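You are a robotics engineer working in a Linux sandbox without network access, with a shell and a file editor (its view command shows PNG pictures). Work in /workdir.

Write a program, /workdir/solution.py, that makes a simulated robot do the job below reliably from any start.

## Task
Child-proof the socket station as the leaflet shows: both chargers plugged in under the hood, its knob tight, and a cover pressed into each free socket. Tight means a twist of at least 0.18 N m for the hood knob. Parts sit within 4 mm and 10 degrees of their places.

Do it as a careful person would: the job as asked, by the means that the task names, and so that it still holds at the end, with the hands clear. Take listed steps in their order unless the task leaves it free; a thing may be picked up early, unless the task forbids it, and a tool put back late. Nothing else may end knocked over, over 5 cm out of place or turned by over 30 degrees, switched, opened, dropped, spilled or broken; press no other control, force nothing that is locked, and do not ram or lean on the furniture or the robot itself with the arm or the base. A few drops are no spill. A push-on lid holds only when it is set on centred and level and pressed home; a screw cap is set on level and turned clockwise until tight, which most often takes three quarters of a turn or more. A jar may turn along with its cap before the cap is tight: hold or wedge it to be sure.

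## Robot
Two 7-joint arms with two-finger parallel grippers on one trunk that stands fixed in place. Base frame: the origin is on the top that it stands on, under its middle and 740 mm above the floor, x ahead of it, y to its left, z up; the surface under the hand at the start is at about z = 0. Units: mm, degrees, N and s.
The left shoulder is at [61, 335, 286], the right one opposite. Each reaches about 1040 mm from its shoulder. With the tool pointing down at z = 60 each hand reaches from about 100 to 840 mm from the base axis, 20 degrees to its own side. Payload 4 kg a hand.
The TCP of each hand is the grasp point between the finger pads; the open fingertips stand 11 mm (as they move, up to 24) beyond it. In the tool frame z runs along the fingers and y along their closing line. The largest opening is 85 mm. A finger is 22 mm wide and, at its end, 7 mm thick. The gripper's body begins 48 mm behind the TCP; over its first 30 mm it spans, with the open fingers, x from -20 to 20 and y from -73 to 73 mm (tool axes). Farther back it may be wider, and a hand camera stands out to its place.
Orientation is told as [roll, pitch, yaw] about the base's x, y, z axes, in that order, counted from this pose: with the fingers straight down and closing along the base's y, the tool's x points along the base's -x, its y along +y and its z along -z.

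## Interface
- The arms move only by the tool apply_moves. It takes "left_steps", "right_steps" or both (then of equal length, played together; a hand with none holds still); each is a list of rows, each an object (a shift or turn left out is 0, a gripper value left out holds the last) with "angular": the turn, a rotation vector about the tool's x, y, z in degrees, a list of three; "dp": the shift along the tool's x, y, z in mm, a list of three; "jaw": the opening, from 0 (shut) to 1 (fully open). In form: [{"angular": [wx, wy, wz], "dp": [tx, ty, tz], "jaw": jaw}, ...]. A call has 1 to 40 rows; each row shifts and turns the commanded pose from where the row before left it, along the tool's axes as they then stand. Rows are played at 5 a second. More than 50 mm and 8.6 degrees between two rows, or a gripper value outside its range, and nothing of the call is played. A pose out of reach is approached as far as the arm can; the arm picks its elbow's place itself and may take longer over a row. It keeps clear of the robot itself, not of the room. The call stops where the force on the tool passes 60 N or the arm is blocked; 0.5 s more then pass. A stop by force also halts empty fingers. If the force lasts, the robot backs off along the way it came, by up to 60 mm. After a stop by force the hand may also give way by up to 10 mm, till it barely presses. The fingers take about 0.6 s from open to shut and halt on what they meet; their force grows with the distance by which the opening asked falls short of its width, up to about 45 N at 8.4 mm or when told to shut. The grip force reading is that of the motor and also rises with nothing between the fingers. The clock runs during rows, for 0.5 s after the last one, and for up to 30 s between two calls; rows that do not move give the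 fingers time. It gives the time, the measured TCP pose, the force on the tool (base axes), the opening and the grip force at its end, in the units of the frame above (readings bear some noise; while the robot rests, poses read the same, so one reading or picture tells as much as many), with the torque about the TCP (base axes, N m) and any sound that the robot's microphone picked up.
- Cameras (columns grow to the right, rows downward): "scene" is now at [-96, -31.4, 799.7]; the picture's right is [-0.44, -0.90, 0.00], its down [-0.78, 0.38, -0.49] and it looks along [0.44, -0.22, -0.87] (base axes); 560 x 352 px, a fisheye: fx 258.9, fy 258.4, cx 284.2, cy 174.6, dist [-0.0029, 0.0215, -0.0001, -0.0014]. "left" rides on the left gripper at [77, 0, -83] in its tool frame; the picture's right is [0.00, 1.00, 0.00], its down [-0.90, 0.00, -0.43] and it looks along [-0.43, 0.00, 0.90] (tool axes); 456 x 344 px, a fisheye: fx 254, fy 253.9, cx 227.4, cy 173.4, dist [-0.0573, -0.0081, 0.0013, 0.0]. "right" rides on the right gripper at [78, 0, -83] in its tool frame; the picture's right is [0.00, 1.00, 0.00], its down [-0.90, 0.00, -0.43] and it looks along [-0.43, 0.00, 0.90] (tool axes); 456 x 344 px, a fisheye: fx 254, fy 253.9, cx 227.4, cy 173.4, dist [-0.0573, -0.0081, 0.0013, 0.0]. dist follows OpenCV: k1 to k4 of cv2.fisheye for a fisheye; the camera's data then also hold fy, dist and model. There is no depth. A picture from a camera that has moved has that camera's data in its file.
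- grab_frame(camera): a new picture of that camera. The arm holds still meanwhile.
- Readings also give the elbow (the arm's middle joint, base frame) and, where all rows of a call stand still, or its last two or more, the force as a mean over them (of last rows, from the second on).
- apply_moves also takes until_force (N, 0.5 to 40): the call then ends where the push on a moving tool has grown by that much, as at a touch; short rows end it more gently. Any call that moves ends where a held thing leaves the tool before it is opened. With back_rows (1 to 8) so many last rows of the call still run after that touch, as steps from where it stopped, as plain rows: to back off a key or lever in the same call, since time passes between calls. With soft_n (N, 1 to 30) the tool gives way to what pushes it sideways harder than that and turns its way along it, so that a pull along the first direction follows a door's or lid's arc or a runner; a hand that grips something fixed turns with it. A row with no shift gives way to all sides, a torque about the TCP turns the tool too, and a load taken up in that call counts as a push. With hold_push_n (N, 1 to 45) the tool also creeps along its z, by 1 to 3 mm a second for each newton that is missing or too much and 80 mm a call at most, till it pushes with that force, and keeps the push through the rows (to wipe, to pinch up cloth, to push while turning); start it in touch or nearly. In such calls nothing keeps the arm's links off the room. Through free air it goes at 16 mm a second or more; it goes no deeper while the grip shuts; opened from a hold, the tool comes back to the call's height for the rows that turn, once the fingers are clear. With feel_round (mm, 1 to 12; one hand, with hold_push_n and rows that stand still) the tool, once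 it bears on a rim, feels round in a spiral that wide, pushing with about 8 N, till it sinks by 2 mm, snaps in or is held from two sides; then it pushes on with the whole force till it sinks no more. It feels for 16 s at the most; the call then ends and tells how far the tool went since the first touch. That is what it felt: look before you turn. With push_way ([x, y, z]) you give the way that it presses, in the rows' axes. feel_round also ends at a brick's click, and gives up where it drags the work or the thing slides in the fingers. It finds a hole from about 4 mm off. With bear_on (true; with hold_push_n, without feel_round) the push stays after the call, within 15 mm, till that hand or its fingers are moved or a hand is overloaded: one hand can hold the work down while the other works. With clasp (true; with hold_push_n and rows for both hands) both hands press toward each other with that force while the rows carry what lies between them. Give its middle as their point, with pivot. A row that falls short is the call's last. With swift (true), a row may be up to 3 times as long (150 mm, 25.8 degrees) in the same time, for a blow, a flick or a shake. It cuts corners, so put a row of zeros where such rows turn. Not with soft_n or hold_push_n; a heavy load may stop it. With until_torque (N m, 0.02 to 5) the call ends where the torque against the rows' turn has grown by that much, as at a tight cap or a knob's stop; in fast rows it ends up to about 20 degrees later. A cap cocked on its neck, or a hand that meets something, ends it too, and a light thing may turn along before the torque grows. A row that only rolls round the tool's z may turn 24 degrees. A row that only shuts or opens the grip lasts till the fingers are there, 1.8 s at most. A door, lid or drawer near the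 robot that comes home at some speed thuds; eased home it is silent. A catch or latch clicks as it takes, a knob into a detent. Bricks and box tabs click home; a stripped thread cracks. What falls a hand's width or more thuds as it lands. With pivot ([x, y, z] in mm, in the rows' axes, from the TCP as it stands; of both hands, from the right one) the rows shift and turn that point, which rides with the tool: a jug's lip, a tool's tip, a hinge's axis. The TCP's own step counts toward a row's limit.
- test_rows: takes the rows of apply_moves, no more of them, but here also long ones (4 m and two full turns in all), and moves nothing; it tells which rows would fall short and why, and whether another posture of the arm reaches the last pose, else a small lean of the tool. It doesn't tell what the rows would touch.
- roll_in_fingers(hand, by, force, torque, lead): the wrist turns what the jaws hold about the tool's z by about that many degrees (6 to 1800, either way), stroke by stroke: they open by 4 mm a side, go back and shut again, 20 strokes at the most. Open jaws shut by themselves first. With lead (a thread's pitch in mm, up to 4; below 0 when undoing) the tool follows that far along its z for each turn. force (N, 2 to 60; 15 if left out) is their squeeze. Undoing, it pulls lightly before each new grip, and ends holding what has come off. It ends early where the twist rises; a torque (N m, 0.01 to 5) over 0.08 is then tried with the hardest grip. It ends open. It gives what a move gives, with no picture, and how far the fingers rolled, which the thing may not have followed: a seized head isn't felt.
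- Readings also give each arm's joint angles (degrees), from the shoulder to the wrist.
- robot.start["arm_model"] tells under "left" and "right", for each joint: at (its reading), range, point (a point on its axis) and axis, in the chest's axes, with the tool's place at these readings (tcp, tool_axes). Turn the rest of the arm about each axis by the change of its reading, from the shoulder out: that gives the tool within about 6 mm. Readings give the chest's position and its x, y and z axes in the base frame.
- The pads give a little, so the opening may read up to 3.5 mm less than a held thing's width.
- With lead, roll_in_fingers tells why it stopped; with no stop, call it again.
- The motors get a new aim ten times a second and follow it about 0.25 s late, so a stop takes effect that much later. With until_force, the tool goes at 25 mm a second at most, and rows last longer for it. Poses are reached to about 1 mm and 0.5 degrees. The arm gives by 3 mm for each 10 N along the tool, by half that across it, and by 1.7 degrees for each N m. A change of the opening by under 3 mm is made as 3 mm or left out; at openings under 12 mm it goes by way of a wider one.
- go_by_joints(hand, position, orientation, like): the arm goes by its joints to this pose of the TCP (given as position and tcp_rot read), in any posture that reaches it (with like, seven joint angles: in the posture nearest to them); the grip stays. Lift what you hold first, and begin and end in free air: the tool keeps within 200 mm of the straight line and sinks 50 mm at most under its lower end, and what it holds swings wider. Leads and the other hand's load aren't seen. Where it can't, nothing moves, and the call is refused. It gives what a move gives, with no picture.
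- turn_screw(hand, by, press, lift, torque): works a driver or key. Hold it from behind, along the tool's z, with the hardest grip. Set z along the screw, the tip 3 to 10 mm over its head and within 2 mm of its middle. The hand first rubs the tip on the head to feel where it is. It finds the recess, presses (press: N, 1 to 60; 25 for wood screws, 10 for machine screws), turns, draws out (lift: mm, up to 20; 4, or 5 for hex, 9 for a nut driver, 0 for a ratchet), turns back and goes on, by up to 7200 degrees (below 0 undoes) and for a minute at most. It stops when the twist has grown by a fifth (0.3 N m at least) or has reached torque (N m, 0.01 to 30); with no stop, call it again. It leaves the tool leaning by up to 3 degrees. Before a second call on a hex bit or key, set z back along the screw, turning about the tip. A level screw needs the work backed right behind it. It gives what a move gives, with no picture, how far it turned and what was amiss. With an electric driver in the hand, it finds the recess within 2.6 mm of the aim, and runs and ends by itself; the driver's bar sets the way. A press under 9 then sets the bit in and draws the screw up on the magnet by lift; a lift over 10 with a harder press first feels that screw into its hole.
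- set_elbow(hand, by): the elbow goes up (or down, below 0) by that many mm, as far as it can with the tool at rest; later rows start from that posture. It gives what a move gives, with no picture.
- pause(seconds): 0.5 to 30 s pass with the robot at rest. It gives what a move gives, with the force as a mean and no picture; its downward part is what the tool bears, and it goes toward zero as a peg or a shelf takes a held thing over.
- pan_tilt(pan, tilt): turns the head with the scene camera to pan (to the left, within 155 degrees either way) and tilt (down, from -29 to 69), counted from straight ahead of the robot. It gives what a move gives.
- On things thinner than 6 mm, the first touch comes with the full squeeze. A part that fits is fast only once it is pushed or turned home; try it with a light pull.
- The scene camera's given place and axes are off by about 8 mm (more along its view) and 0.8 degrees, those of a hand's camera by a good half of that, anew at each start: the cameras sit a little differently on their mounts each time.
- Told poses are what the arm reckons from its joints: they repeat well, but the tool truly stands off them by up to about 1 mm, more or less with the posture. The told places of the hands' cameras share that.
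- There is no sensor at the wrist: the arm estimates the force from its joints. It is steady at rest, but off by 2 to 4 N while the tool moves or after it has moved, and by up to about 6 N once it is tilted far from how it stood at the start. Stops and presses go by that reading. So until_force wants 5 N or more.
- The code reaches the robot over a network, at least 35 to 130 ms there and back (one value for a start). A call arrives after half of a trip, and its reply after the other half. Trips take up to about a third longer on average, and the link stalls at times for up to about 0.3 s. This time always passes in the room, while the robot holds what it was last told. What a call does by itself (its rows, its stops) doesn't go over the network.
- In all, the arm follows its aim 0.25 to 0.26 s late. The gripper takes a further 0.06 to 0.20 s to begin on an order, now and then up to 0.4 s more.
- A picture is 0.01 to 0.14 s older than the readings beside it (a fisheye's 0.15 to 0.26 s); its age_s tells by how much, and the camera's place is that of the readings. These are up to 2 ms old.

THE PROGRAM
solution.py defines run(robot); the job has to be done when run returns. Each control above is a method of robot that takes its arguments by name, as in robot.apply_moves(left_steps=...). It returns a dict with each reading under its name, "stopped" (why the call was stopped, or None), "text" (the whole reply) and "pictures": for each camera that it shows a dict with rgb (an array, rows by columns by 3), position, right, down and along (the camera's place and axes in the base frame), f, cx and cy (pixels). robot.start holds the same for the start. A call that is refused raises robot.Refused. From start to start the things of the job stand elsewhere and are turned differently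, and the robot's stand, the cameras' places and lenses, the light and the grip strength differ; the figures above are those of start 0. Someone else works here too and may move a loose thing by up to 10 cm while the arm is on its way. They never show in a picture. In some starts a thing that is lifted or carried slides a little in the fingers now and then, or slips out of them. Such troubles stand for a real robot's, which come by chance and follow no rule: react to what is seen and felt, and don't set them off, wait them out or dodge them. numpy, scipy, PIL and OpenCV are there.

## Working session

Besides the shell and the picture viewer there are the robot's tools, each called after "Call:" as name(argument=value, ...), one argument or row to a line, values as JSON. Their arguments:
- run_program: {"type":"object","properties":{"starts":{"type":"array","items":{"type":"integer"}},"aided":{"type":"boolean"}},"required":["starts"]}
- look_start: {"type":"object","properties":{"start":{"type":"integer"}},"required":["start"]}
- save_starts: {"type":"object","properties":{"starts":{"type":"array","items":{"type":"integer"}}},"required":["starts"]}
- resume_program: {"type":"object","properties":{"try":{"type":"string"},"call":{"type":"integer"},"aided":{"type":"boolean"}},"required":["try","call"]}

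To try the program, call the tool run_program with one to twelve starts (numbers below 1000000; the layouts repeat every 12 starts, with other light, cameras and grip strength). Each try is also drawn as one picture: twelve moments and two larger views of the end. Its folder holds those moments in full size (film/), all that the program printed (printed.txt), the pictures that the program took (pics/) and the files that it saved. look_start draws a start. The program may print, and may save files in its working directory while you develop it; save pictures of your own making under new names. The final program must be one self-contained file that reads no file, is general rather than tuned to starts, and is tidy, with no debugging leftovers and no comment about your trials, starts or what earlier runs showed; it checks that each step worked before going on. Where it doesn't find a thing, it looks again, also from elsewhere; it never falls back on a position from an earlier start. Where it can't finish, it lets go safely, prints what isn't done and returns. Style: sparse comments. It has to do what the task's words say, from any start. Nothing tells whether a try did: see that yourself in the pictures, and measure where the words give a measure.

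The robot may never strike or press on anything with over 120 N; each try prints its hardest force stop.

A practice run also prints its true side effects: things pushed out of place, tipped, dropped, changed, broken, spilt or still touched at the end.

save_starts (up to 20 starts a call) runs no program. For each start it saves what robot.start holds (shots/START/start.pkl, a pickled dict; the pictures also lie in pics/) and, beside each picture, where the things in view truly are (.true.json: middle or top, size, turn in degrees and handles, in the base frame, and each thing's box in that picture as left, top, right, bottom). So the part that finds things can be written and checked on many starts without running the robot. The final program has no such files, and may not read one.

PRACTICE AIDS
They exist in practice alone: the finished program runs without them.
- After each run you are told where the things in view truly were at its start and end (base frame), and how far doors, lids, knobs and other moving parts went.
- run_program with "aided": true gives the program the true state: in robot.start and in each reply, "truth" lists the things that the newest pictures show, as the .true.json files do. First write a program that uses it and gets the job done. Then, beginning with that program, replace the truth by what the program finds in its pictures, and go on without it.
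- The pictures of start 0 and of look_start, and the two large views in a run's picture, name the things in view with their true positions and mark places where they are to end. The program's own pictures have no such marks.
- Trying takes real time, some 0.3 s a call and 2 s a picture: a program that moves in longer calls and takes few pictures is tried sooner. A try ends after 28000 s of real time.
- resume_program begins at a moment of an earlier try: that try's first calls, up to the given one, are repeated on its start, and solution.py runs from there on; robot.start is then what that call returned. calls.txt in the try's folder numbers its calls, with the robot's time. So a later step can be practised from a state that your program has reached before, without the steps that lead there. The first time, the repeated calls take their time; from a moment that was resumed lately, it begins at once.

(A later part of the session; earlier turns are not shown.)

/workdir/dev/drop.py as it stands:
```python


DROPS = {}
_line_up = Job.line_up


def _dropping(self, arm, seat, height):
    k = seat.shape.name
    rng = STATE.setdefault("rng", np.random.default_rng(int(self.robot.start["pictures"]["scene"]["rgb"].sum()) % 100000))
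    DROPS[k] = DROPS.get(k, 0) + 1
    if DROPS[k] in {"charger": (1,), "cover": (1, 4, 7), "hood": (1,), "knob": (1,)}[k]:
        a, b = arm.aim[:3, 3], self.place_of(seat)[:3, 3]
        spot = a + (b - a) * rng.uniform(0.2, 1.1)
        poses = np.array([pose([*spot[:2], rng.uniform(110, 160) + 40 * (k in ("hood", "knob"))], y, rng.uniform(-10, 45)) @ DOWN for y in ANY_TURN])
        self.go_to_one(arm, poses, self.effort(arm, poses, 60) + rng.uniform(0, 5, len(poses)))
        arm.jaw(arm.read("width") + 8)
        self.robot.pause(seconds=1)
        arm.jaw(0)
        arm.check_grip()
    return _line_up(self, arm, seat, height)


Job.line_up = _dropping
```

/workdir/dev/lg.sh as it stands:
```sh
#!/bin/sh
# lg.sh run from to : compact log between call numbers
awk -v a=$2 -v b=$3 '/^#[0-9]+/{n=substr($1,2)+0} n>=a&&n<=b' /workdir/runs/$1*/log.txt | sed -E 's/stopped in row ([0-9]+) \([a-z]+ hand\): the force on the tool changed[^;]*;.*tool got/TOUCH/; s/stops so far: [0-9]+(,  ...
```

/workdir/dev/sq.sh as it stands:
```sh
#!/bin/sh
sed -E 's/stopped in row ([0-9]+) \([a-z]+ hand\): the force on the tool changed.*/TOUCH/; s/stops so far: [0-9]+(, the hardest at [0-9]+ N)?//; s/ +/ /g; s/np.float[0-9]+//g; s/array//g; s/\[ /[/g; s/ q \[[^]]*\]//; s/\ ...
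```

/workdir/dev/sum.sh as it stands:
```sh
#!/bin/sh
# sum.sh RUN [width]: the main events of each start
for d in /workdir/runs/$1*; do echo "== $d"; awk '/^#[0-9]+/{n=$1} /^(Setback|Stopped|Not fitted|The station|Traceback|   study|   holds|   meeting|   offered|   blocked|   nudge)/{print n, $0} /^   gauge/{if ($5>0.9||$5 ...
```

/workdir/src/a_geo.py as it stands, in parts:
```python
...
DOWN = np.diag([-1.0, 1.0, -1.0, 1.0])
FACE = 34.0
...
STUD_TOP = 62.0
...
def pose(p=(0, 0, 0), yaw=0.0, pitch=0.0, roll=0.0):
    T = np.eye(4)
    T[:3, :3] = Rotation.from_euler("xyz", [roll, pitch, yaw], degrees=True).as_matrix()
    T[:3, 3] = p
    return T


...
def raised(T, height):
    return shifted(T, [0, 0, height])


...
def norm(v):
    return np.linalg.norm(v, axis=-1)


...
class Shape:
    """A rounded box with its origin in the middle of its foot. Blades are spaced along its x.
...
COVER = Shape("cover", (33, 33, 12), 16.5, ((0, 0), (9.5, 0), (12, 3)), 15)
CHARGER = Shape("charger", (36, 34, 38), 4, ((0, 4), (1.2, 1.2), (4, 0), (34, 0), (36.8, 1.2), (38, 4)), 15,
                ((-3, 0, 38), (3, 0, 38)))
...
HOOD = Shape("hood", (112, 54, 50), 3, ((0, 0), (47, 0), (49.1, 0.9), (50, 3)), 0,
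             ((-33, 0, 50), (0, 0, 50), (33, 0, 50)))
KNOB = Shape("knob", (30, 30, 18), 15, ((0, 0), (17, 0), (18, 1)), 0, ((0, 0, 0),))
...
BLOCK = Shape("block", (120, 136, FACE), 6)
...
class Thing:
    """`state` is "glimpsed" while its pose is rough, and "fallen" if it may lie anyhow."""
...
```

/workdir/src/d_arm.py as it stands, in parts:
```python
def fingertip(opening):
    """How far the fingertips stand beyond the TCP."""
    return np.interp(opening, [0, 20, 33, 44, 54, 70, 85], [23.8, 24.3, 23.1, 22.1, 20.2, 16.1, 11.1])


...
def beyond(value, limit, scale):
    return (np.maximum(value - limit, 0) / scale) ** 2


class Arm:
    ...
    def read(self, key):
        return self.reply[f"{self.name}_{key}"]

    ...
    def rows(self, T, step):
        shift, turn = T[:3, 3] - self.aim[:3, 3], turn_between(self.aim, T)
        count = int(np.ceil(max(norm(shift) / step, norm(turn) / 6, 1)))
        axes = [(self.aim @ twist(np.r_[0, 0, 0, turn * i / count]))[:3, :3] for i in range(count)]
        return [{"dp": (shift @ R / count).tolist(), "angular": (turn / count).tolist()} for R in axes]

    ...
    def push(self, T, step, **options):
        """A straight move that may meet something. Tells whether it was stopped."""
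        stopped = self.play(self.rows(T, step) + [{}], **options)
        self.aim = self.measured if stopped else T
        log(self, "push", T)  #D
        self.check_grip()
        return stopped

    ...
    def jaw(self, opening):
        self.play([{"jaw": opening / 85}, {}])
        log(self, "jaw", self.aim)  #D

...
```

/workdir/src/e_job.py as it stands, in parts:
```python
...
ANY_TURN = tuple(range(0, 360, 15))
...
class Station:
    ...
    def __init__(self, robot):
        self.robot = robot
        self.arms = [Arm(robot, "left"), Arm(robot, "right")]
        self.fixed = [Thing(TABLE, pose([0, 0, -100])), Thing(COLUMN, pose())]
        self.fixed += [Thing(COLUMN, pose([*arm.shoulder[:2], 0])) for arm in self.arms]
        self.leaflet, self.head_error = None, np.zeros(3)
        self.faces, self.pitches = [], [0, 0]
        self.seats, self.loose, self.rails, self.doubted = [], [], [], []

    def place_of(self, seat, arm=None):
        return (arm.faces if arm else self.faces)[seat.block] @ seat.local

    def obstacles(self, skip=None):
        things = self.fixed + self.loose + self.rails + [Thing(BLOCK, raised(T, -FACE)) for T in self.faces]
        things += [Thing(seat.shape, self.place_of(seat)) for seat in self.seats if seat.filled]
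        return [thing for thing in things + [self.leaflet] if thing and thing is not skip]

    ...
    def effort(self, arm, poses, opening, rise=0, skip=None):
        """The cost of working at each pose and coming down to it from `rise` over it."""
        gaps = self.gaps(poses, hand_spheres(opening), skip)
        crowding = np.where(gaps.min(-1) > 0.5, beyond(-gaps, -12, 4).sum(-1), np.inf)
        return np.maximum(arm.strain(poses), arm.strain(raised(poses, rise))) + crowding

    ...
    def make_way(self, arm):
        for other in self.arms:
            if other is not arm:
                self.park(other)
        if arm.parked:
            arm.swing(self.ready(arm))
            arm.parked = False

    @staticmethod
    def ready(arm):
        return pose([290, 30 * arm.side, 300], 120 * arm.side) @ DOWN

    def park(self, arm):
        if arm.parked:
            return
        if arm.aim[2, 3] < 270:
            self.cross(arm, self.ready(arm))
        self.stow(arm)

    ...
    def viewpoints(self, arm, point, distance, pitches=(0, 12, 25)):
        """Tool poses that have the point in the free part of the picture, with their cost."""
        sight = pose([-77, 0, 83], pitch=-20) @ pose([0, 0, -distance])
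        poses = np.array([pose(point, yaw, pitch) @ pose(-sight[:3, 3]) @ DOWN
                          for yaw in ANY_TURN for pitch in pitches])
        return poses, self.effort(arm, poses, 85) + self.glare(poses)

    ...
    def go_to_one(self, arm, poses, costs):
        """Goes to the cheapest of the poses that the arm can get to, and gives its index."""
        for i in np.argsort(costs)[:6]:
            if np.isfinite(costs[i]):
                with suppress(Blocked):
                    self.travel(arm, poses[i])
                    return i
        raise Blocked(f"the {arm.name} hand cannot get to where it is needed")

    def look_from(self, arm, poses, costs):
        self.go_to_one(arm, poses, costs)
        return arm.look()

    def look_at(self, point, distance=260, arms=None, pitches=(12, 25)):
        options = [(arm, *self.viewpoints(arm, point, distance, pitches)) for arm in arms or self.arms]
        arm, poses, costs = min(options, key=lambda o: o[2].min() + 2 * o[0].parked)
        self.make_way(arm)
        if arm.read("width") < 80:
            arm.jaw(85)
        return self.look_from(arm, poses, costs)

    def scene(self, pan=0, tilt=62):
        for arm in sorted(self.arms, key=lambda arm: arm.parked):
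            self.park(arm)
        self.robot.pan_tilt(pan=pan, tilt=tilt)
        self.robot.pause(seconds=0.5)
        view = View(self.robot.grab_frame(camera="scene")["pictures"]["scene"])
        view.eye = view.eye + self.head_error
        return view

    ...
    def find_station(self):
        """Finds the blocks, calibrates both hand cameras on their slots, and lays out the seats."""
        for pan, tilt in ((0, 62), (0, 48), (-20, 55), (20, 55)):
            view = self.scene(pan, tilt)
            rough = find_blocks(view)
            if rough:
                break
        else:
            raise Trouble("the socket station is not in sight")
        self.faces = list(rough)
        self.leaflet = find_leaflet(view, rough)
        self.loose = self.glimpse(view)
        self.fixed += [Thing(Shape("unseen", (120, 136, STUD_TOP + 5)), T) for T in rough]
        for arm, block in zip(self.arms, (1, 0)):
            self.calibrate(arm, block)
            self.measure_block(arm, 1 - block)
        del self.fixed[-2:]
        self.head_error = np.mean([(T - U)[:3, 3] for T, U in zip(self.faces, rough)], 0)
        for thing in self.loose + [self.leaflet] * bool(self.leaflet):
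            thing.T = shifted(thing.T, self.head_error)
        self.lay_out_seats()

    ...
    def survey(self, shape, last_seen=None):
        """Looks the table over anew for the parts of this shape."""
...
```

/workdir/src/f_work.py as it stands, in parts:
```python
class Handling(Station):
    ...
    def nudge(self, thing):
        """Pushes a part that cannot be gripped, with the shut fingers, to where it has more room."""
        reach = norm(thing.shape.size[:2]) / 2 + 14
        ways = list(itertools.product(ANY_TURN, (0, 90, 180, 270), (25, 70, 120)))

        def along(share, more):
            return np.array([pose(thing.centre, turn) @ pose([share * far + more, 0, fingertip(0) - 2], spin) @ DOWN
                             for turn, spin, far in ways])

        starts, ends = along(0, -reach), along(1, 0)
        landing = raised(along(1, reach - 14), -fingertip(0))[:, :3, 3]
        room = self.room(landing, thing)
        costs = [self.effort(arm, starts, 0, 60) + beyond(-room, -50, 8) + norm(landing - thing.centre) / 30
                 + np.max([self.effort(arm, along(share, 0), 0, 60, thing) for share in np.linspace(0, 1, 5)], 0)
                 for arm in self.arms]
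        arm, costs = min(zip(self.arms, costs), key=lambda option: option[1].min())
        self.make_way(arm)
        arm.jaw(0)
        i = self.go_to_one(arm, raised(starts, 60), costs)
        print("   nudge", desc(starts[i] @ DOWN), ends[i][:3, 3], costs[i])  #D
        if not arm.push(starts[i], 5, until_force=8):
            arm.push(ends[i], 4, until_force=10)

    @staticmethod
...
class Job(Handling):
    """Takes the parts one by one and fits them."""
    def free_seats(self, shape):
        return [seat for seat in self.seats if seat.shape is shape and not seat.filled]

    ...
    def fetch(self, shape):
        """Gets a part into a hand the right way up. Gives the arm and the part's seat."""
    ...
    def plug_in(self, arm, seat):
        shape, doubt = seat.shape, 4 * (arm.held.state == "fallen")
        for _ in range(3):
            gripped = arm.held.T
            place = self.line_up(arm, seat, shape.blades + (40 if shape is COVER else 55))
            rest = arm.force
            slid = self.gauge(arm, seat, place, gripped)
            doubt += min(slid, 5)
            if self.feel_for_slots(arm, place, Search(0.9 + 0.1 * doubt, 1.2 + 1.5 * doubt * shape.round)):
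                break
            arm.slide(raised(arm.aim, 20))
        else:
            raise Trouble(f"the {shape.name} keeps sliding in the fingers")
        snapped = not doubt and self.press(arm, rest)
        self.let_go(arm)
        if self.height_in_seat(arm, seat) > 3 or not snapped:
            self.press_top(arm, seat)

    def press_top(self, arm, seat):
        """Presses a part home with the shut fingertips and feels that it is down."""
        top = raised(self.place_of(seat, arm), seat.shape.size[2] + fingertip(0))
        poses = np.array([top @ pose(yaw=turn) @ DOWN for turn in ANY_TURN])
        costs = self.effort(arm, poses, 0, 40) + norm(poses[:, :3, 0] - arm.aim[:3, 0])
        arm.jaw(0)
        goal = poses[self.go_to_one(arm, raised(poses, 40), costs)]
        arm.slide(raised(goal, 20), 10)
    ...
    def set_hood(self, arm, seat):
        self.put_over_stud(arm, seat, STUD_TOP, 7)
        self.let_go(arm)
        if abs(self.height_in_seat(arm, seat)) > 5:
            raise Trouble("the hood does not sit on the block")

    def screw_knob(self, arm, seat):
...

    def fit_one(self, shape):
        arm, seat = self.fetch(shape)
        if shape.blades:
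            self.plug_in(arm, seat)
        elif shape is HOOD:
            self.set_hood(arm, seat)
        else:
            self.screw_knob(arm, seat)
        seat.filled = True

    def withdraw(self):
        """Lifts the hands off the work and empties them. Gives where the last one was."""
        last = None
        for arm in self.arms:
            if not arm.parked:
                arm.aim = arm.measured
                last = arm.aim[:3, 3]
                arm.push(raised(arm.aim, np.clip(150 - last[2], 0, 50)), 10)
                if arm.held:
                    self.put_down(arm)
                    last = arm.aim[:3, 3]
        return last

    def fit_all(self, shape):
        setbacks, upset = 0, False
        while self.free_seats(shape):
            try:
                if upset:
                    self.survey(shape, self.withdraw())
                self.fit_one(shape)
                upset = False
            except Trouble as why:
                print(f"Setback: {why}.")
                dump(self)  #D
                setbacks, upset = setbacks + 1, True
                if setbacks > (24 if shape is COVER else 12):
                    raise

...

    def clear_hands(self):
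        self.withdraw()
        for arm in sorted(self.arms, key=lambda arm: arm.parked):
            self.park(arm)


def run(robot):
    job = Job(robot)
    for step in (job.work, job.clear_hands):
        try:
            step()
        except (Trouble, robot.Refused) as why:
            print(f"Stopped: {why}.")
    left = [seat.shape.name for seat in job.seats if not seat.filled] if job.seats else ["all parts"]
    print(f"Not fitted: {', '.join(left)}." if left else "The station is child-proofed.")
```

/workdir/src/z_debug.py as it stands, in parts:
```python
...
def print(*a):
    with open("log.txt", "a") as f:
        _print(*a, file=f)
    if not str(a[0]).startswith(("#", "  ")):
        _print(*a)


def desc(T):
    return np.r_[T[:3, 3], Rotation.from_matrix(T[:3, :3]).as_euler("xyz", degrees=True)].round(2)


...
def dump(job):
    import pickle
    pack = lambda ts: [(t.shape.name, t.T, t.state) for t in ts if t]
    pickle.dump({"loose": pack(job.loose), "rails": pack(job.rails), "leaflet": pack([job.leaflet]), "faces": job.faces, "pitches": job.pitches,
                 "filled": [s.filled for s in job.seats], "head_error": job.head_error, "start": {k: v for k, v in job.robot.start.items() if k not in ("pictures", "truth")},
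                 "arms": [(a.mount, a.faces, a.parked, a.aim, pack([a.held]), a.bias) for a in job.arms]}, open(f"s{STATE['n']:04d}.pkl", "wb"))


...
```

```bash
cd /workdir && python3 - <<'EOF'
import re
def sub(path, old, new):
    s = open(path).read()
    assert s.count(old) == 1, (path, old, s.count(old))
    open(path, 'w').write(s.replace(old, new))

sub('src/d_arm.py', "count = int(np.ceil(max(norm(shift) / step, norm(turn) / 6, 1)))", "count = int(np.clip(np.ceil(max(norm(shift) / step, norm(turn) / 6)), 1, 39))")

sub('src/e_job.py', """        self.seats, self.loose, self.rails, self.doubted = [], [], [], []
""", """        self.seats, self.loose, self.rails, self.doubted, self.unseen = [], [], [], [], []
        self.setbacks, self.rng = 0, np.random.default_rng(0)
""")
sub('src/e_job.py', "things = self.fixed + self.loose + self.rails + [Thing(BLOCK, raised(T, -FACE)) for T in self.faces]\n",
    "things = self.fixed + self.unseen + self.loose + self.rails\n        things += [Thing(BLOCK, raised(T, -FACE)) for T in self.faces]\n")
sub('src/e_job.py', """        \"\"\"Goes to the cheapest of the poses that the arm can get to, and gives its index.\"\"\"
        for i in np.argsort(costs)[:6]:
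""", """        \"\"\"Goes to the cheapest of the poses that the arm can get to, and gives its index.
        Setbacks make it vary its choice.\"\"\"
        for i in np.argsort(costs + self.rng.random(len(costs)) * min(self.setbacks, 6))[:8]:
""")
sub('src/e_job.py', "        self.fixed += [Thing(Shape(\"unseen\", (120, 136, STUD_TOP + 5)), T) for T in rough]\n",
    "        self.unseen = [Thing(Shape(\"unseen\", (120, 136, STUD_TOP + 5)), T) for T in rough]\n")
sub('src/e_job.py', "        del self.fixed[-2:]\n", "        self.unseen = []\n")

sub('src/f_work.py', """            self.press_top(arm, seat)

    def press_top(self, arm, seat):
        \"\"\"Presses a part home with the shut fingertips and feels that it is down.\"\"\"
        top = raised(self.place_of(seat, arm), seat.shape.size[2] + fingertip(0))
        poses = np.array([top @ pose(yaw=turn) @ DOWN for turn in ANY_TURN])
        costs = self.effort(arm, poses, 0, 40) + norm(poses[:, :3, 0] - arm.aim[:3, 0])
        arm.jaw(0)
""", """            self.press_top(seat)

    def press_top(self, seat):
        \"\"\"Presses a part home with the shut fingertips and feels that it is down.\"\"\"
        def choices(arm):
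            top = raised(self.place_of(seat, arm), seat.shape.size[2] + fingertip(0))
            poses = np.array([top @ pose(yaw=turn) @ DOWN for turn in ANY_TURN])
            return poses, self.effort(arm, poses, 0, 40) + norm(poses[:, :3, 0] - arm.aim[:3, 0])

        arm, poses, costs = self.better_arm(choices, 30)
        arm.jaw(0)
""")
sub('src/e_job.py', """    def look_from(self, arm, poses, costs):""", """    def better_arm(self, choices, unpark):
        \"\"\"The arm that has the cheaper of the poses that `choices` gives, with these and their costs.\"\"\"
        arm, poses, costs = min([(arm, *choices(arm)) for arm in self.arms],
                                key=lambda option: option[2].min() + unpark * option[0].parked)
        self.make_way(arm)
        return arm, poses, costs

    def look_from(self, arm, poses, costs):""")
sub('src/e_job.py', """    def look_at(self, point, distance=260, arms=None, pitches=(12, 25)):
        options = [(arm, *self.viewpoints(arm, point, distance, pitches)) for arm in arms or self.arms]
        arm, poses, costs = min(options, key=lambda o: o[2].min() + 2 * o[0].parked)
        self.make_way(arm)
""", """    def look_at(self, point, distance=260):
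        arm, poses, costs = self.better_arm(lambda arm: self.viewpoints(arm, point, distance, (12, 25)), 2)
""")
sub('src/f_work.py', """        starts, ends = along(0, -reach), along(1, 0)
        landing = raised(along(1, reach - 14), -fingertip(0))[:, :3, 3]
        room = self.room(landing, thing)
        costs = [self.effort(arm, starts, 0, 60) + beyond(-room, -50, 8) + norm(landing - thing.centre) / 30
                 + np.max([self.effort(arm, along(share, 0), 0, 60, thing) for share in np.linspace(0, 1, 5)], 0)
                 for arm in self.arms]
        arm, costs = min(zip(self.arms, costs), key=lambda option: option[1].min())
        self.make_way(arm)
        arm.jaw(0)
        i = self.go_to_one(arm, raised(starts, 60), costs)
        print("   nudge", desc(starts[i] @ DOWN), ends[i][:3, 3], costs[i])  #D
        if not arm.push(starts[i], 5, until_force=8):
            arm.push(ends[i], 4, until_force=10)
""", """        def choices(arm):
            starts, landing = along(0, -reach), raised(along(1, reach - 14), -fingertip(0))[:, :3, 3]
            pushing = np.max([self.effort(arm, along(share, 0), 0, 60, thing) for share in np.linspace(0, 1, 5)], 0)
            result = beyond(-self.room(landing, thing), -50, 8) + norm(landing - thing.centre) / 30
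            return starts, self.effort(arm, starts, 0, 60) + pushing + result

        arm, starts, costs = self.better_arm(choices, 0)
        arm.jaw(0)
        i = self.go_to_one(arm, raised(starts, 60), costs)
        print("   nudge", desc(starts[i] @ DOWN), along(1, 0)[i][:3, 3], costs[i])  #D
        if not arm.push(starts[i], 5, until_force=8):
            arm.push(along(1, 0)[i], 4, until_force=10)
""")

s = open('src/f_work.py').read()
a = s.index("    def fit_one(self, shape):")
b = s.index("    def withdraw(self):")
c = s.index("    def fit_all(self, shape):")
s = s[:a] + '''    def fit_one(self, shape, look_first):
        if look_first:
            self.survey(shape, self.withdraw())
        arm, seat = self.fetch(shape)
        if shape.blades:
            self.plug_in(arm, seat)
        elif shape is HOOD:
            self.set_hood(arm, seat)
        else:
            self.screw_knob(arm, seat)
        seat.filled = True

''' + s[b:c] + '''    def clear_hands(self):
        self.withdraw()
        self.park_both()

    def attempt(self, step, *args):
        """Runs a step and tells whether it worked."""
        try:
            step(*args)
        except (Trouble, self.robot.Refused) as why:
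            print(f"Setback: {why}.")
            dump(self)  #D
            self.setbacks += 1
            return False
        return True

    def work(self):
        if not any(self.attempt(self.find_station) for _ in range(3)):
            return
        failures, look_first = 0, True
        for shape in (CHARGER, COVER, HOOD, KNOB):
            while self.free_seats(shape):
                look_first = not self.attempt(self.fit_one, shape, look_first)
                failures = failures + 1 if look_first else 0
                if failures == 12:
                    return


def run(robot):
    job = Job(robot)
    job.work()
    if not any(job.attempt(job.clear_hands) for _ in range(3)):
        print("The hands could not be parked.")
    left = [seat.shape.name for seat in job.seats if not seat.filled] if job.seats else ["all parts"]
    print(f"Not fitted: {', '.join(left)}." if left else "The station is child-proofed.")
'''
open('src/f_work.py', 'w').write(s)

sub('src/e_job.py', """        for arm in sorted(self.arms, key=lambda arm: arm.parked):
            self.park(arm)
        self.robot.pan_tilt""", """        self.park_both()
        self.robot.pan_tilt""")
sub('src/e_job.py', """    @staticmethod
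    def stow(arm):""", """    def park_both(self):
        for arm in self.arms:
            self.park(arm)

    @staticmethod
    def stow(arm):""")
EOF
./build.sh && grep -n "look_at(" src/*.py && cat dev/t17.py | head -30
```

```text
src/e_job.py:209:    def look_at(self, point, distance=260):
src/e_job.py:361:            self.take_stock(self.look_at(np.mean(group, 0)))
src/e_job.py:375:            view = self.look_at(spot, 280)
exec(open('/workdir/dev/t14.py').read().split("if __name__")[0])
import time
j=restore('runs/024_start22/s1089.pkl'); t=j.loose[-1]; t.state='fallen'
g,tilt=holds_on(t); names=[o.shape.name for o in j.obstacles()]
P=t.T@g; gp=j.gaps(P,hand_spheres(45))
for i in range(len(g)):
    if abs(P[i][2,1])<.4 and tilt[i]==0: print(desc(P[i]@DOWN).round(),gp[i].min().round(1),names[gp[i].argmin()])
class Stop(Exception): pass
def g2(arm,poses,costs): i=costs.argmin(); print(arm.name,desc(poses[i]@DOWN).round(),np.sort(costs)[:5]); raise Stop
j.go_to_one=g2; j.make_way=lambda a:0
for a in j.arms: a.jaw=lambda x:0
try: j.nudge(t)
except Stop: pass
for shape in (COVER,CHARGER,HOOD,KNOB):
  for att in ((0,180),(90,0),(0,90),(50,0),(130,0)):
    th=Thing(shape,pose([280,-60,0],20,*att),'fallen'); th.T[2,3]-=apply(th.T,np.vstack([shape.corners,*shape.prongs]))[:,2].min()
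    g,tilt=holds_on(th); ps=[min(take_over_costs(shape,x).min(),100) for x in g]
    j.loose=[th]
    c=j.taking(j.arms[0],th,g,None)+tilt+ps
    j.arms[0].held=Thing(shape,inv(g[c.argmin()]),'fallen')
    print(shape.name,att,'hold',c.min().round(1),end=' meet '); t0=time.time()
    try: j.meet(*j.arms,0)
    except (Stop,Trouble) as e: print(e,end="")
```

```bash
cd /workdir && cat src/*.py dev/drop.py > solution.py
```

```text
(no output)
```

Call:
run_program(
  starts=[25,21,23,26],
  aided=true,
)

```text
start 25: the program ran to its end; ended at 2457 s after 1216 calls; force stops 0; side effects: none; picture: runs/028_start25/film.png
truly, at the start (base frame, mm): charger hood middle [379.0, 328.0, 25.0], turned -95.0 degrees; wall charger middle [342.0, 212.0, 34.0], turned -96.0 degrees; wall charger middle [287.0, 218.0, 34.0], turned -96.0 degrees; socket cover middle [231.0, 223.0, 21.0], turned -96.0 degrees; socket cover middle [175.0, 229.0, 21.0], turned -96.0 degrees; socket cover middle [358.0, -336.0, 21.0], turned -88.0 degrees; socket cover middle [302.0, -338.0, 21.0], turned -88.0 degrees; socket cover middle [246.0, -340.0, 21.0], turned -88.0 degrees; socket cover middle [191.0, -342.0, 21.0], turned -88.0 degrees; hood knob middle [289.0, 311.0, 9.0], turned 172.0 degrees; socket leaflet middle [561.0, 24.0, 133.0], turned -85.0 degrees; plug rail middle [259.0, 221.0, 11.0], turned -96.0 degrees; plug rail middle [274.0, -339.0, 11.0], turned -88.0 degrees
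truly, at the end (base frame, mm): charger hood middle [269.0, 124.0, 59.0], turned 90.0 degrees; wall charger middle [300.0, 123.0, 46.0], turned 0.0 degrees; wall charger middle [240.0, 123.0, 46.0], turned 0.0 degrees; socket cover middle [300.0, -240.0, 33.0], turned -1.0 degrees; socket cover middle [240.0, 55.0, 33.0], turned 0.0 degrees; socket cover middle [300.0, -180.0, 33.0], turned -1.0 degrees; socket cover middle [240.0, -180.0, 33.0], turned 0.0 degrees; socket cover middle [240.0, -240.0, 33.0], turned 0.0 degrees; socket cover middle [300.0, 55.0, 33.0], turned -180.0 degrees; hood knob middle [270.0, 123.0, 93.0], turned 163.0 degrees
Setback: the charger slipped out of the fingers.
Setback: the charger is not where it was.
Setback: no loose charger is in sight.
Setback: the charger lay where it could not be gripped.
Setback: the cover slipped out of the fingers.
Setback: the cover slipped out of the fingers.
Setback: the cover did not go home.
Setback: the cover slipped out of the fingers.
Setback: the hood slipped out of the fingers.
Setback: the knob slipped out of the fingers.
The station is child-proofed.

start 21: the program ran to its end; ended at 3029 s after 1466 calls; force stops 0; side effects: none; picture: runs/028_start21/film.png
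truly, at the start (base frame, mm): charger hood middle [343.0, 327.0, 25.0], turned -101.0 degrees; wall charger middle [399.0, 190.0, 34.0], turned -102.0 degrees; wall charger middle [344.0, 202.0, 34.0], turned -102.0 degrees; socket cover middle [290.0, 213.0, 21.0], turned -102.0 degrees; socket cover middle [235.0, 225.0, 21.0], turned -102.0 degrees; socket cover middle [386.0, -421.0, 21.0], turned -110.0 degrees; socket cover middle [334.0, -401.0, 21.0], turned -110.0 degrees; socket cover middle [281.0, -382.0, 21.0], turned -110.0 degrees; socket cover middle [229.0, -362.0, 21.0], turned -110.0 degrees; hood knob middle [139.0, 263.0, 9.0], turned -172.0 degrees; socket leaflet middle [559.0, -126.0, 133.0], turned -88.0 degrees; plug rail middle [317.0, 207.0, 11.0], turned -102.0 degrees; plug rail middle [307.0, -391.0, 11.0], turned -110.0 degrees
truly, at the end (base frame, mm): charger hood middle [343.0, 327.0, 25.0], turned -101.0 degrees; wall charger middle [363.0, 129.0, 18.0], turned 89.0 degrees; wall charger middle [344.0, 203.0, 34.0], turned -99.0 degrees; socket cover middle [290.0, 213.0, 21.0], turned -102.0 degrees; socket cover middle [235.0, 225.0, 21.0], turned -102.0 degrees; socket cover middle [386.0, -421.0, 21.0], turned -110.0 degrees; socket cover middle [334.0, -401.0, 21.0], turned -110.0 degrees; socket cover middle [281.0, -382.0, 21.0], turned -110.0 degrees; socket cover middle [229.0, -362.0, 21.0], turned -110.0 degrees; hood knob middle [139.0, 263.0, 9.0], turned -172.0 degrees
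Setback: the charger slipped out of the fingers.
Setback: the charger could not be taken.
Setback: the charger could not be taken.
Setback: the charger could not be taken.
Setback: the charger could not be taken.
Setback: the charger could not be taken.
Setback: the charger could not be taken.
Setback: the charger could not be taken.
Setback: the charger could not be taken.
Setback: the charger could not be taken.
Setback: the charger could not be taken.
Setback: the charger could not be taken.
Not fitted: charger, cover, charger, cover, cover, cover, cover, cover, hood, knob.

start 23: the program ran to its end; ended at 2742 s after 1371 calls; force stops 1, the hardest at 60 N; side effects: none; picture: runs/028_start23/film.png
truly, at the start (base frame, mm): charger hood middle [305.0, 355.0, 25.0], turned -96.0 degrees; wall charger middle [376.0, 238.0, 34.0], turned -91.0 degrees; wall charger middle [320.0, 239.0, 34.0], turned -91.0 degrees; socket cover middle [264.0, 239.0, 21.0], turned -91.0 degrees; socket cover middle [208.0, 240.0, 21.0], turned -91.0 degrees; socket cover middle [328.0, -365.0, 21.0], turned -105.0 degrees; socket cover middle [274.0, -350.0, 21.0], turned -105.0 degrees; socket cover middle [220.0, -335.0, 21.0], turned -105.0 degrees; socket cover middle [166.0, -320.0, 21.0], turned -105.0 degrees; hood knob middle [178.0, 324.0, 9.0], turned 155.0 degrees; socket leaflet middle [556.0, 8.0, 133.0], turned -96.0 degrees; plug rail middle [292.0, 239.0, 11.0], turned -91.0 degrees
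truly, at the end (base frame, mm): charger hood middle [270.0, 123.0, 59.0], turned 90.0 degrees; socket cover middle [240.0, 55.0, 33.0], turned -1.0 degrees; socket cover middle [300.0, 55.0, 33.0], turned -179.0 degrees; socket cover middle [300.0, -180.0, 33.0], turned 180.0 degrees; socket cover middle [240.0, -180.0, 33.0], turned -1.0 degrees; socket cover middle [300.0, -240.0, 33.0], turned -180.0 degrees; socket cover middle [240.0, -240.0, 33.0], turned -179.0 degrees; hood knob middle [270.0, 123.0, 93.0], turned 95.0 degrees
Setback: the charger slipped out of the fingers.
Setback: the charger has to be laid down another way.
Setback: the cover slipped out of the fingers.
Setback: the cover could not be taken.
Setback: the cover lay where it could not be gripped.
Setback: the cover could not be taken.
Setback: the cover lay where it could not be gripped.
Setback: the cover slipped out of the fingers.
Setback: the cover slipped out of the fingers.
Setback: the cover lay where it could not be gripped.
Setback: the hood slipped out of the fingers.
Setback: the knob slipped out of the fingers.
The station is child-proofed.

start 26: the program ran to its end; ended at 1976 s after 988 calls; force stops 0; side effects: none; picture: runs/028_start26/film.png
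truly, at the start (base frame, mm): charger hood middle [353.0, 349.0, 25.0], turned -108.0 degrees; wall charger middle [382.0, 201.0, 34.0], turned -99.0 degrees; wall charger middle [326.0, 209.0, 34.0], turned -99.0 degrees; socket cover middle [271.0, 218.0, 21.0], turned -99.0 degrees; socket cover middle [216.0, 227.0, 21.0], turned -99.0 degrees; socket cover middle [378.0, -379.0, 21.0], turned -102.0 degrees; socket cover middle [323.0, -368.0, 21.0], turned -102.0 degrees; socket cover middle [269.0, -356.0, 21.0], turned -102.0 degrees; socket cover middle [214.0, -344.0, 21.0], turned -102.0 degrees; hood knob middle [157.0, 296.0, 9.0], turned 157.0 degrees; socket leaflet middle [565.0, -49.0, 133.0], turned -85.0 degrees; plug rail middle [299.0, 214.0, 11.0], turned -99.0 degrees; plug rail middle [296.0, -362.0, 11.0], turned -102.0 degrees
truly, at the end (base frame, mm): charger hood middle [271.0, 124.0, 59.0], turned 90.0 degrees; wall charger middle [300.0, 123.0, 46.0], turned 180.0 degrees; wall charger middle [240.0, 123.0, 46.0], turned -180.0 degrees; socket cover middle [300.0, -180.0, 33.0], turned 0.0 degrees; socket cover middle [240.0, 55.0, 33.0], turned 0.0 degrees; socket cover middle [300.0, -240.0, 33.0], turned 1.0 degrees; socket cover middle [240.0, -180.0, 34.0], turned -1.0 degrees; socket cover middle [300.0, 55.0, 33.0], turned -179.0 degrees; socket cover middle [240.0, -240.0, 33.0], turned 1.0 degrees; hood knob middle [270.0, 123.0, 93.0], turned -4.0 degrees
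Setback: the charger slipped out of the fingers.
Setback: the charger has to be laid down another way.
Setback: the cover slipped out of the fingers.
Setback: the cover is not where it was.
Setback: the cover slipped out of the fingers.
Setback: the cover slipped out of the fingers.
Setback: the hood slipped out of the fingers.
Setback: the knob slipped out of the fingers.
The station is child-proofed.
```

```bash
cd /workdir && dev/sum.sh 028_start21 170 | head -14; dev/lg.sh 028_start21 128 175 215 | grep -v "swing\|loose" | head -60
```

```text
== /workdir/runs/028_start21
#82 Setback: the charger slipped out of the fingers.
#117 study charger pic 27 [358.49 123.49 22.1 ] [363.71 140.69 18.16 -47.88 -89.45 135.43] 0.88 | mine-true [0.2 0.2 0.2] yaw 89.0 tilt 90
#117 holds [(108.00776107534669), (107.98663488688761)]
#206 Setback: the charger could not be taken.
#247 study charger pic 45 [357.17 122.6 21.48] [363.7 140.58 18.13 91.24 -89.59 -3.69] 0.85 | mine-true [0.2 0.1 0.1] yaw 89.0 tilt 90
#247 holds [(107.91089327258977), (107.91089079391844)]
#337 Setback: the charger could not be taken.
#375 study charger pic 63 [355.22 123.4 21.54] [363.6 140.78 18.25 -103.18 -89.82 -169.01] 0.88 | mine-true [0.2 0.3 0.2] yaw 89.0 tilt 90
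#375 holds [(107.93735798399678), (107.92611000678224)]
#464 Setback: the charger could not be taken.
#501 study charger pic 81 [356.8 122.75 22.51] [363.81 140.62 18.21 -101.84 89.59 165.68] 0.86 | mine-true [0.3 0.1 0.2] yaw 89.0 tilt 90
#501 holds [(107.8216401168176), (107.82163814114116)]
#590 Setback: the charger could not be taken.
#128 270s push r [363. 122. 37. 0. 0. -90.] err [0.3 0.3 12.7] [0.1 -0.1 0.1] F [1. 3. 2.] w 43.6 q [-2. 84. 32.] TOUCH
#129 272s push r [363. 123. 74. 0. -0. -90.] err [-0.1 -0. 0.1] [-0.1 0. -0. ] F [1. 2. 0.] w 43.6 q [-2. 84. 32.]
#130 273s push r [363. 123. 114. 0. -0. -90.] err [-0.1 0.1 0.5] [-0.1 0. -0. ] F [-0. 2. 0.] w 43.6 q [-3. 81. 32.]
 grip [19.01 0. 19.12 0. 89.63 0. ] 107.81420355926134
#133 look r pic 29
 stand charger [363.66 140.65 18.16 -47.88 -89.45 136.07] 0.88 | mine-true [0.3 0.2 0.2] yaw 89.0 tilt 90
#135 285s push r [363. 122. 82. -0. 0. 88.] err [-0.1 0. -0.6] [-0. 0.2 0.1] F [-0. 1. 2.] w 43.6 q [2. 84. -147.]
#136 288s push r [363. 122. 37. -0. 0. 88.] err [0.1 0.5 13. ] [-0.1 0.2 0.1] F [1. 1. 4.] w 43.6 q [2. 85. -147.] TOUCH
#137 289s push r [363. 122. 74. -0. 0. 88.] err [-0.2 -0.3 -0.2] [0.1 -0.1 0. ] F [0. 0. 1.] w 43.6 q [3. 84. -147.]
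#138 291s push r [363. 122. 114. -0. 0. 88.] err [0.2 -0.9 -0.2] [0.2 -0.1 0. ] F [1. 2. 1.] w 43.6 q [3. 82. -146.]
 grip [16.4 -0. 28.61 0. -59.63 180. ] 118.03704348268542
#142 look r pic 30
 stand charger [363.23 141.15 18.16 -47.88 -89.45 136.75] 0.89 | mine-true [0. 0.6 0.2] yaw 89.0 tilt 90
#144 307s push r [362. 113. 80. 0. 30. -91.] err [0.2 -0.7 -0.2] [0.1 -0.1 0.2] F [-0. 1. 2.] w 43.6 q [-7. 112. 105.]
#145 309s push r [363. 113. 35. 0. 30. -91.] err [0.1 -0.8 16.6] [0.2 -0.1 0.3] F [-1. -2. 2.] w 43.6 q [-14. 112. 112.] TOUCH
#146 311s push r [363. 112. 75. 0. 30. -91.] err [0.1 0.8 0. ] [-0.2 0. -0.1] F [-0. 3. 1.] w 43.6 q [-9. 112. 105.]
#147 312s push r [363. 112. 115. 0. 30. -91.] err [-0.5 0.5 -0.2] [-0.2 0. -0.1] F [-2. 1. 2.] w 43.6 q [-2. 111. 95.]
 grip [16.4 0. 28.61 0. 59.63 0. ] 117.9140038722643
#150 look r pic 31
 stand charger [363.79 140.43 18.16 -47.88 -89.45 134.8 ] 0.89 | mine-true [0.2 -0.1 0.2] yaw 89.0 tilt 90
#152 324s push r [362. 112. 80. -0. -30. 87.] err [0.3 -0.5 -0.7] [-0.1 -0.1 0.1] F [-1. 3. 3.] w 43.6 q [-6. 113. -72.]
#153 327s push r [362. 112. 35. -0. -30. 87.] err [0.5 -0.1 16.6] [-0.1 -0.2 0.2] F [2. 0. 3.] w 43.6 q [-13. 114. -62.] TOUCH
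#154 328s push r [362. 112. 75. -0. -30. 87.] err [-0.4 0.3 -0.4] [0. -0. -0.1] F [2. 1. 0.] w 43.6 q [-7. 113. -71.]
#155 330s push r [362. 112. 115. -0. -30. 87.] err [-1. 0.5 0.2] [0.1 -0. -0.1] F [0. 0. 1.] w 43.6 q [1. 112. -83.]
 grip [16.52 0. 9.6 180. -60.37 -0. ] 120.16452355543623
#160 look r pic 32
 stand charger [363.44 140.83 18.16 -47.88 -89.45 138.1 ] 0.61 | mine-true [0.5 0.3 0.2] yaw 89.0 tilt 90
#162 340s push r [363. 131. 80. 0. -30. -90.] err [-0.1 -0. 0.4] [0.1 0.1 -0.1] F [0. 1. 2.] w 43.6 q [-1. 42. 25.]
#163 342s push r [363. 131. 35. 0. -30. -90.] err [0.1 -0.2 16.5] [0.3 0.1 -0.2] F [0. 2. 1.] w 43.6 q [-1. 42. 24.] TOUCH
#164 344s push r [363. 131. 75. 0. -30. -90.] err [-0.1 0.4 -0.1] [-0.2 -0. 0.1] F [1. 1. 2.] w 43.6 q [-1. 42. 25.]
#165 345s push r [363. 131. 115. 0. -30. -90.] err [-0.4 0.3 0.1] [-0.2 0.1 0.1] F [0. 2. 1.] w 43.6 q [-1. 40. 26.]
 grip [16.52 0. 9.6 180. 60.37 180. ] 119.11647160552727
#168 look r pic 33
 stand charger [363.5 140.86 18.16 -47.88 -89.45 136.95] 0.81 | mine-true [0.3 0.4 0.2] yaw 89.0 tilt 90
#170 358s push r [363. 131. 80. -0. 30. 89.] err [-0. 0.4 -0.3] [0.1 0.1 -0.1] F [2. 2. 1.] w 43.6 q [-0. 41. -156.]
#171 360s push r [363. 131. 35. -0. 30. 89.] err [-0. -0.2 16.6] [0.1 0.1 -0.2] F [1. 1. 2.] w 43.6 q [-0. 42. -156.] TOUCH
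#172 361s push r [363. 131. 75. -0. 30. 89.] err [-0.1 0.9 0.1] [0. 0. 0.1] F [2. 1. 1.] w 43.6 q [0. 41. -156.]
#173 363s push r [363. 131. 115. -0. 30. 89.] err [-0.4 0.3 0.1] [0. 0. 0.1] F [2. 2. 2.] w 43.6 q [0. 39. -155.]
 grip [19.01 0. 19.12 -0. -89.63 180. ] 137.50032776560482
```

```bash
cd /workdir && dev/sum.sh 028_start25 150 | grep -v "offered\|meeting"; dev/sum.sh 028_start23 150 | grep -v "offered\|meeting"
```

```text
== /workdir/runs/028_start25
#87 Setback: the charger slipped out of the fingers.
#111 Setback: the charger is not where it was.
#166 study charger pic 35 [246.16 -298.79 21.28] [235.28 -283.11 20.39 134.83 -82.74 -5.43] 0.22 | mine-true [-59.5 -491 -29.6] yaw 9.0 tilt 19
#262 Setback: no loose charger is in sight.
#301 study charger pic 58 [284.92 175.96 22.05] [268.01 182.76 32.42 -83.46 -53.62 -96.91] 0.71 | mine-true [-0.5 1.4 -0.8] yaw 84.0 tilt 87
#301 holds [(inf), (inf)]
#303 nudge [325.72 182.22 55.51 0 0 -90 ] [166.96 182.22 55.51] 12.444909569214282
#305 Setback: the charger lay where it could not be gripped.
#351 study charger pic 66 [137.63 175.78 22.35] [121.84 174.55 16.93 88.49 -1.06 90.74] 0.71 | mine-true [-0.7 0.7 0.2] yaw 90.0 tilt 90
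#351 holds [(inf), (19.831359027220454)]
#386 gauge miss 0.7 slid 3.0 tipped 1.9
#417 blocked it found no way there; nothing moved {'hand': 'left', 'position': [202.50876691813758, -315.98246322016337, 148.80729962060755], 'orienta
#422 Setback: the cover slipped out of the fingers.
#455 study cover pic 84 [150.53 -396.99 5.9 ] [150.63 -397.3 15.52 92.86 -12.87 106.71] 1.0 | mine-true [0.2 0.3 -0.4] yaw -74.0 tilt 92
#455 holds [(43.191190266214235), (92.5250095351846)]
#529 probes 9
#594 Setback: the cover slipped out of the fingers.
#641 study cover pic 108 [386.56 -34.1 5.07] [385.87 -34.02 11.95 -179.35 0.18 -3.48] 0.83 | mine-true [0.9 1 -0.5] yaw 180.0 tilt 180
#641 holds [(12.38105568234193), (12.11783284055523)]
#714 gauge miss -2.6 slid 3.6 tipped 2.2
#781 probes 19
#796 Setback: the cover did not go home.
#831 study cover pic 127 [298.81 -176 39.14] [298.65 -172 45.42 46.18 -0.56 4.71] 0.86 | mine-true [0.6 1.1 -0.6] yaw 4.0 tilt 46
#888 Setback: the cover slipped out of the fingers.
#926 study cover pic 141 [260.7 -118.22 5.67] [261.57 -117.82 13.07 179.72 0.24 -123.35] 0.56 | mine-true [-0.4 0.2 0.6] yaw -122.0 tilt 180
#926 holds [(12.227090238681644), (14.119169852134274)]
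#966 gauge miss -3.1 slid 2.9 tipped 1.5
#1075 Setback: the hood slipped out of the fingers.
#1101 study hood pic 167 [292.48 213.31 51.92] [295.94 216.39 23.98 1.39 0.24 -158.84] 0.7 | mine-true [0.6 -0.1 2 ] yaw -70.0 tilt 0
#1144 Setback: the knob slipped out of the fingers.
#1171 study knob pic 179 [276.73 236.46 32.79] [276.58 237.02 22.95 -1.42 -0.06 -79.6 ] 0.64 | mine-true [0.8 0.1 0.9] yaw 148.0 tilt 0
#1216 The station is child-proofed.
== /workdir/runs/028_start23
#94 Setback: the charger slipped out of the fingers.
#132 study charger pic 30 [327.84 186.33 20.98] [327.83 193.65 38.26 178.82 -0.76 -84.87] 0.64 
#132 holds [(105.65812261417432), (104.74931178534032)]
#147 Setback: the charger has to be laid down another way.
#188 study charger pic 39 [238.68 -60.5 20.25] [241.37 -59.9 38.31 179.95 0.11 170 ] 0.75 
#188 holds [(4.558778661121736), (5.010301635755655)]
#304 Setback: the cover slipped out of the fingers.
#347 study cover pic 62 [328.04 195.75 6.9 ] [322.97 195.52 12.29 44.95 -11.29 81.36] 0.92 | mine-true [-0 -0.1 0.2] yaw 71.0 tilt 46
#347 holds [(inf), (inf)]
#432 Setback: the cover could not be taken.
#472 study cover pic 80 [326.06 194.65 6.57] [322.88 195.51 12 45.44 -9.04 78.94] 0.91 | mine-true [-0.1 -0.1 -0 ] yaw 71.0 tilt 46
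#472 holds [(inf), (inf)]
#479 nudge [290.89 203.7 37.95 0 0 165 ] [351.1 187.57 37.95] 7.748821043621642
#481 Setback: the cover lay where it could not be gripped.
#520 study cover pic 88 [327.68 196.39 4.46] [324.66 197.09 12.15 -44.97 -11.02 -119.83] 0.93 | mine-true [0.6 0.4 0.1] yaw 71.0 tilt 46
#520 holds [(inf), (inf)]
#601 Setback: the cover could not be taken.
#641 study cover pic 106 [327.64 194.21 5.7 ] [324.54 197.04 12.14 45.09 -9.57 80.28] 0.95 | mine-true [0.5 0.4 0.1] yaw 71.0 tilt 46
#641 holds [(inf), (inf)]
#648 nudge [292.54 205.29 38.12 0 0 165 ] [352.76 189.16 38.12] 9.288883612960314
#650 Setback: the cover lay where it could not be gripped.
#717 study cover pic 119 [241.02 -18.03 5.19] [238.33 -18.19 12.3 179.93 -0.4 100.89] 0.83 | mine-true [0.3 -0.2 -0.2] yaw -81.0 tilt 180
#717 holds [(11.759664256559905), (11.962607600823235)]
#831 Setback: the cover slipped out of the fingers.
#866 study cover pic 142 [380.36 -294.15 4.91] [379 -296.01 16.55 93.43 -42.79 -175.81] 0.91 | mine-true [0.2 0.5 0.6] yaw -176.0 tilt 92
#866 holds [(18.92022099318008), (18.70422553513402)]
#978 Setback: the cover slipped out of the fingers.
#1011 study cover pic 164 [249.68 -297.99 5.86] [251.5 -298.16 16.58 -105.82 81.35 26.66] 0.92 | mine-true [0.5 -0.3 0.6] yaw 27.0 tilt 92
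#1011 holds [(inf), (inf)]
#1013 nudge [210.13 -293.72 38.13 0 0 180 ] [367.46 -293.72 38.13] 9.743045880668669
#1015 Setback: the cover lay where it could not be gripped.
#1051 study cover pic 171 [305.11 -314.96 6.56] [302.27 -316.71 12.12 46.41 -1.39 167.15] 0.97 | mine-true [-0 0.2 0.1] yaw 166.0 tilt 46
#1152 Setback: the hood slipped out of the fingers.
#1183 study hood pic 189 [235.37 309.96 29.16] [261.52 312.06 40.11 -89.96 13.92 103.8 ] 0.86 | mine-true [0.2 0.1 0.1] yaw -76.0 tilt 90
#1183 holds [(6.40264014321469), (0.869490680531742)]
#1249 Setback: the knob slipped out of the fingers.
#1279 study knob pic 205 [321.02 185.66 7.85] [320.46 184.79 -0.4 1.76 0.24 -68.63] 0.78 | mine-true [0.2 -0.3 -0.4] yaw 137.0 tilt 0
#1371 The station is child-proofed.
```

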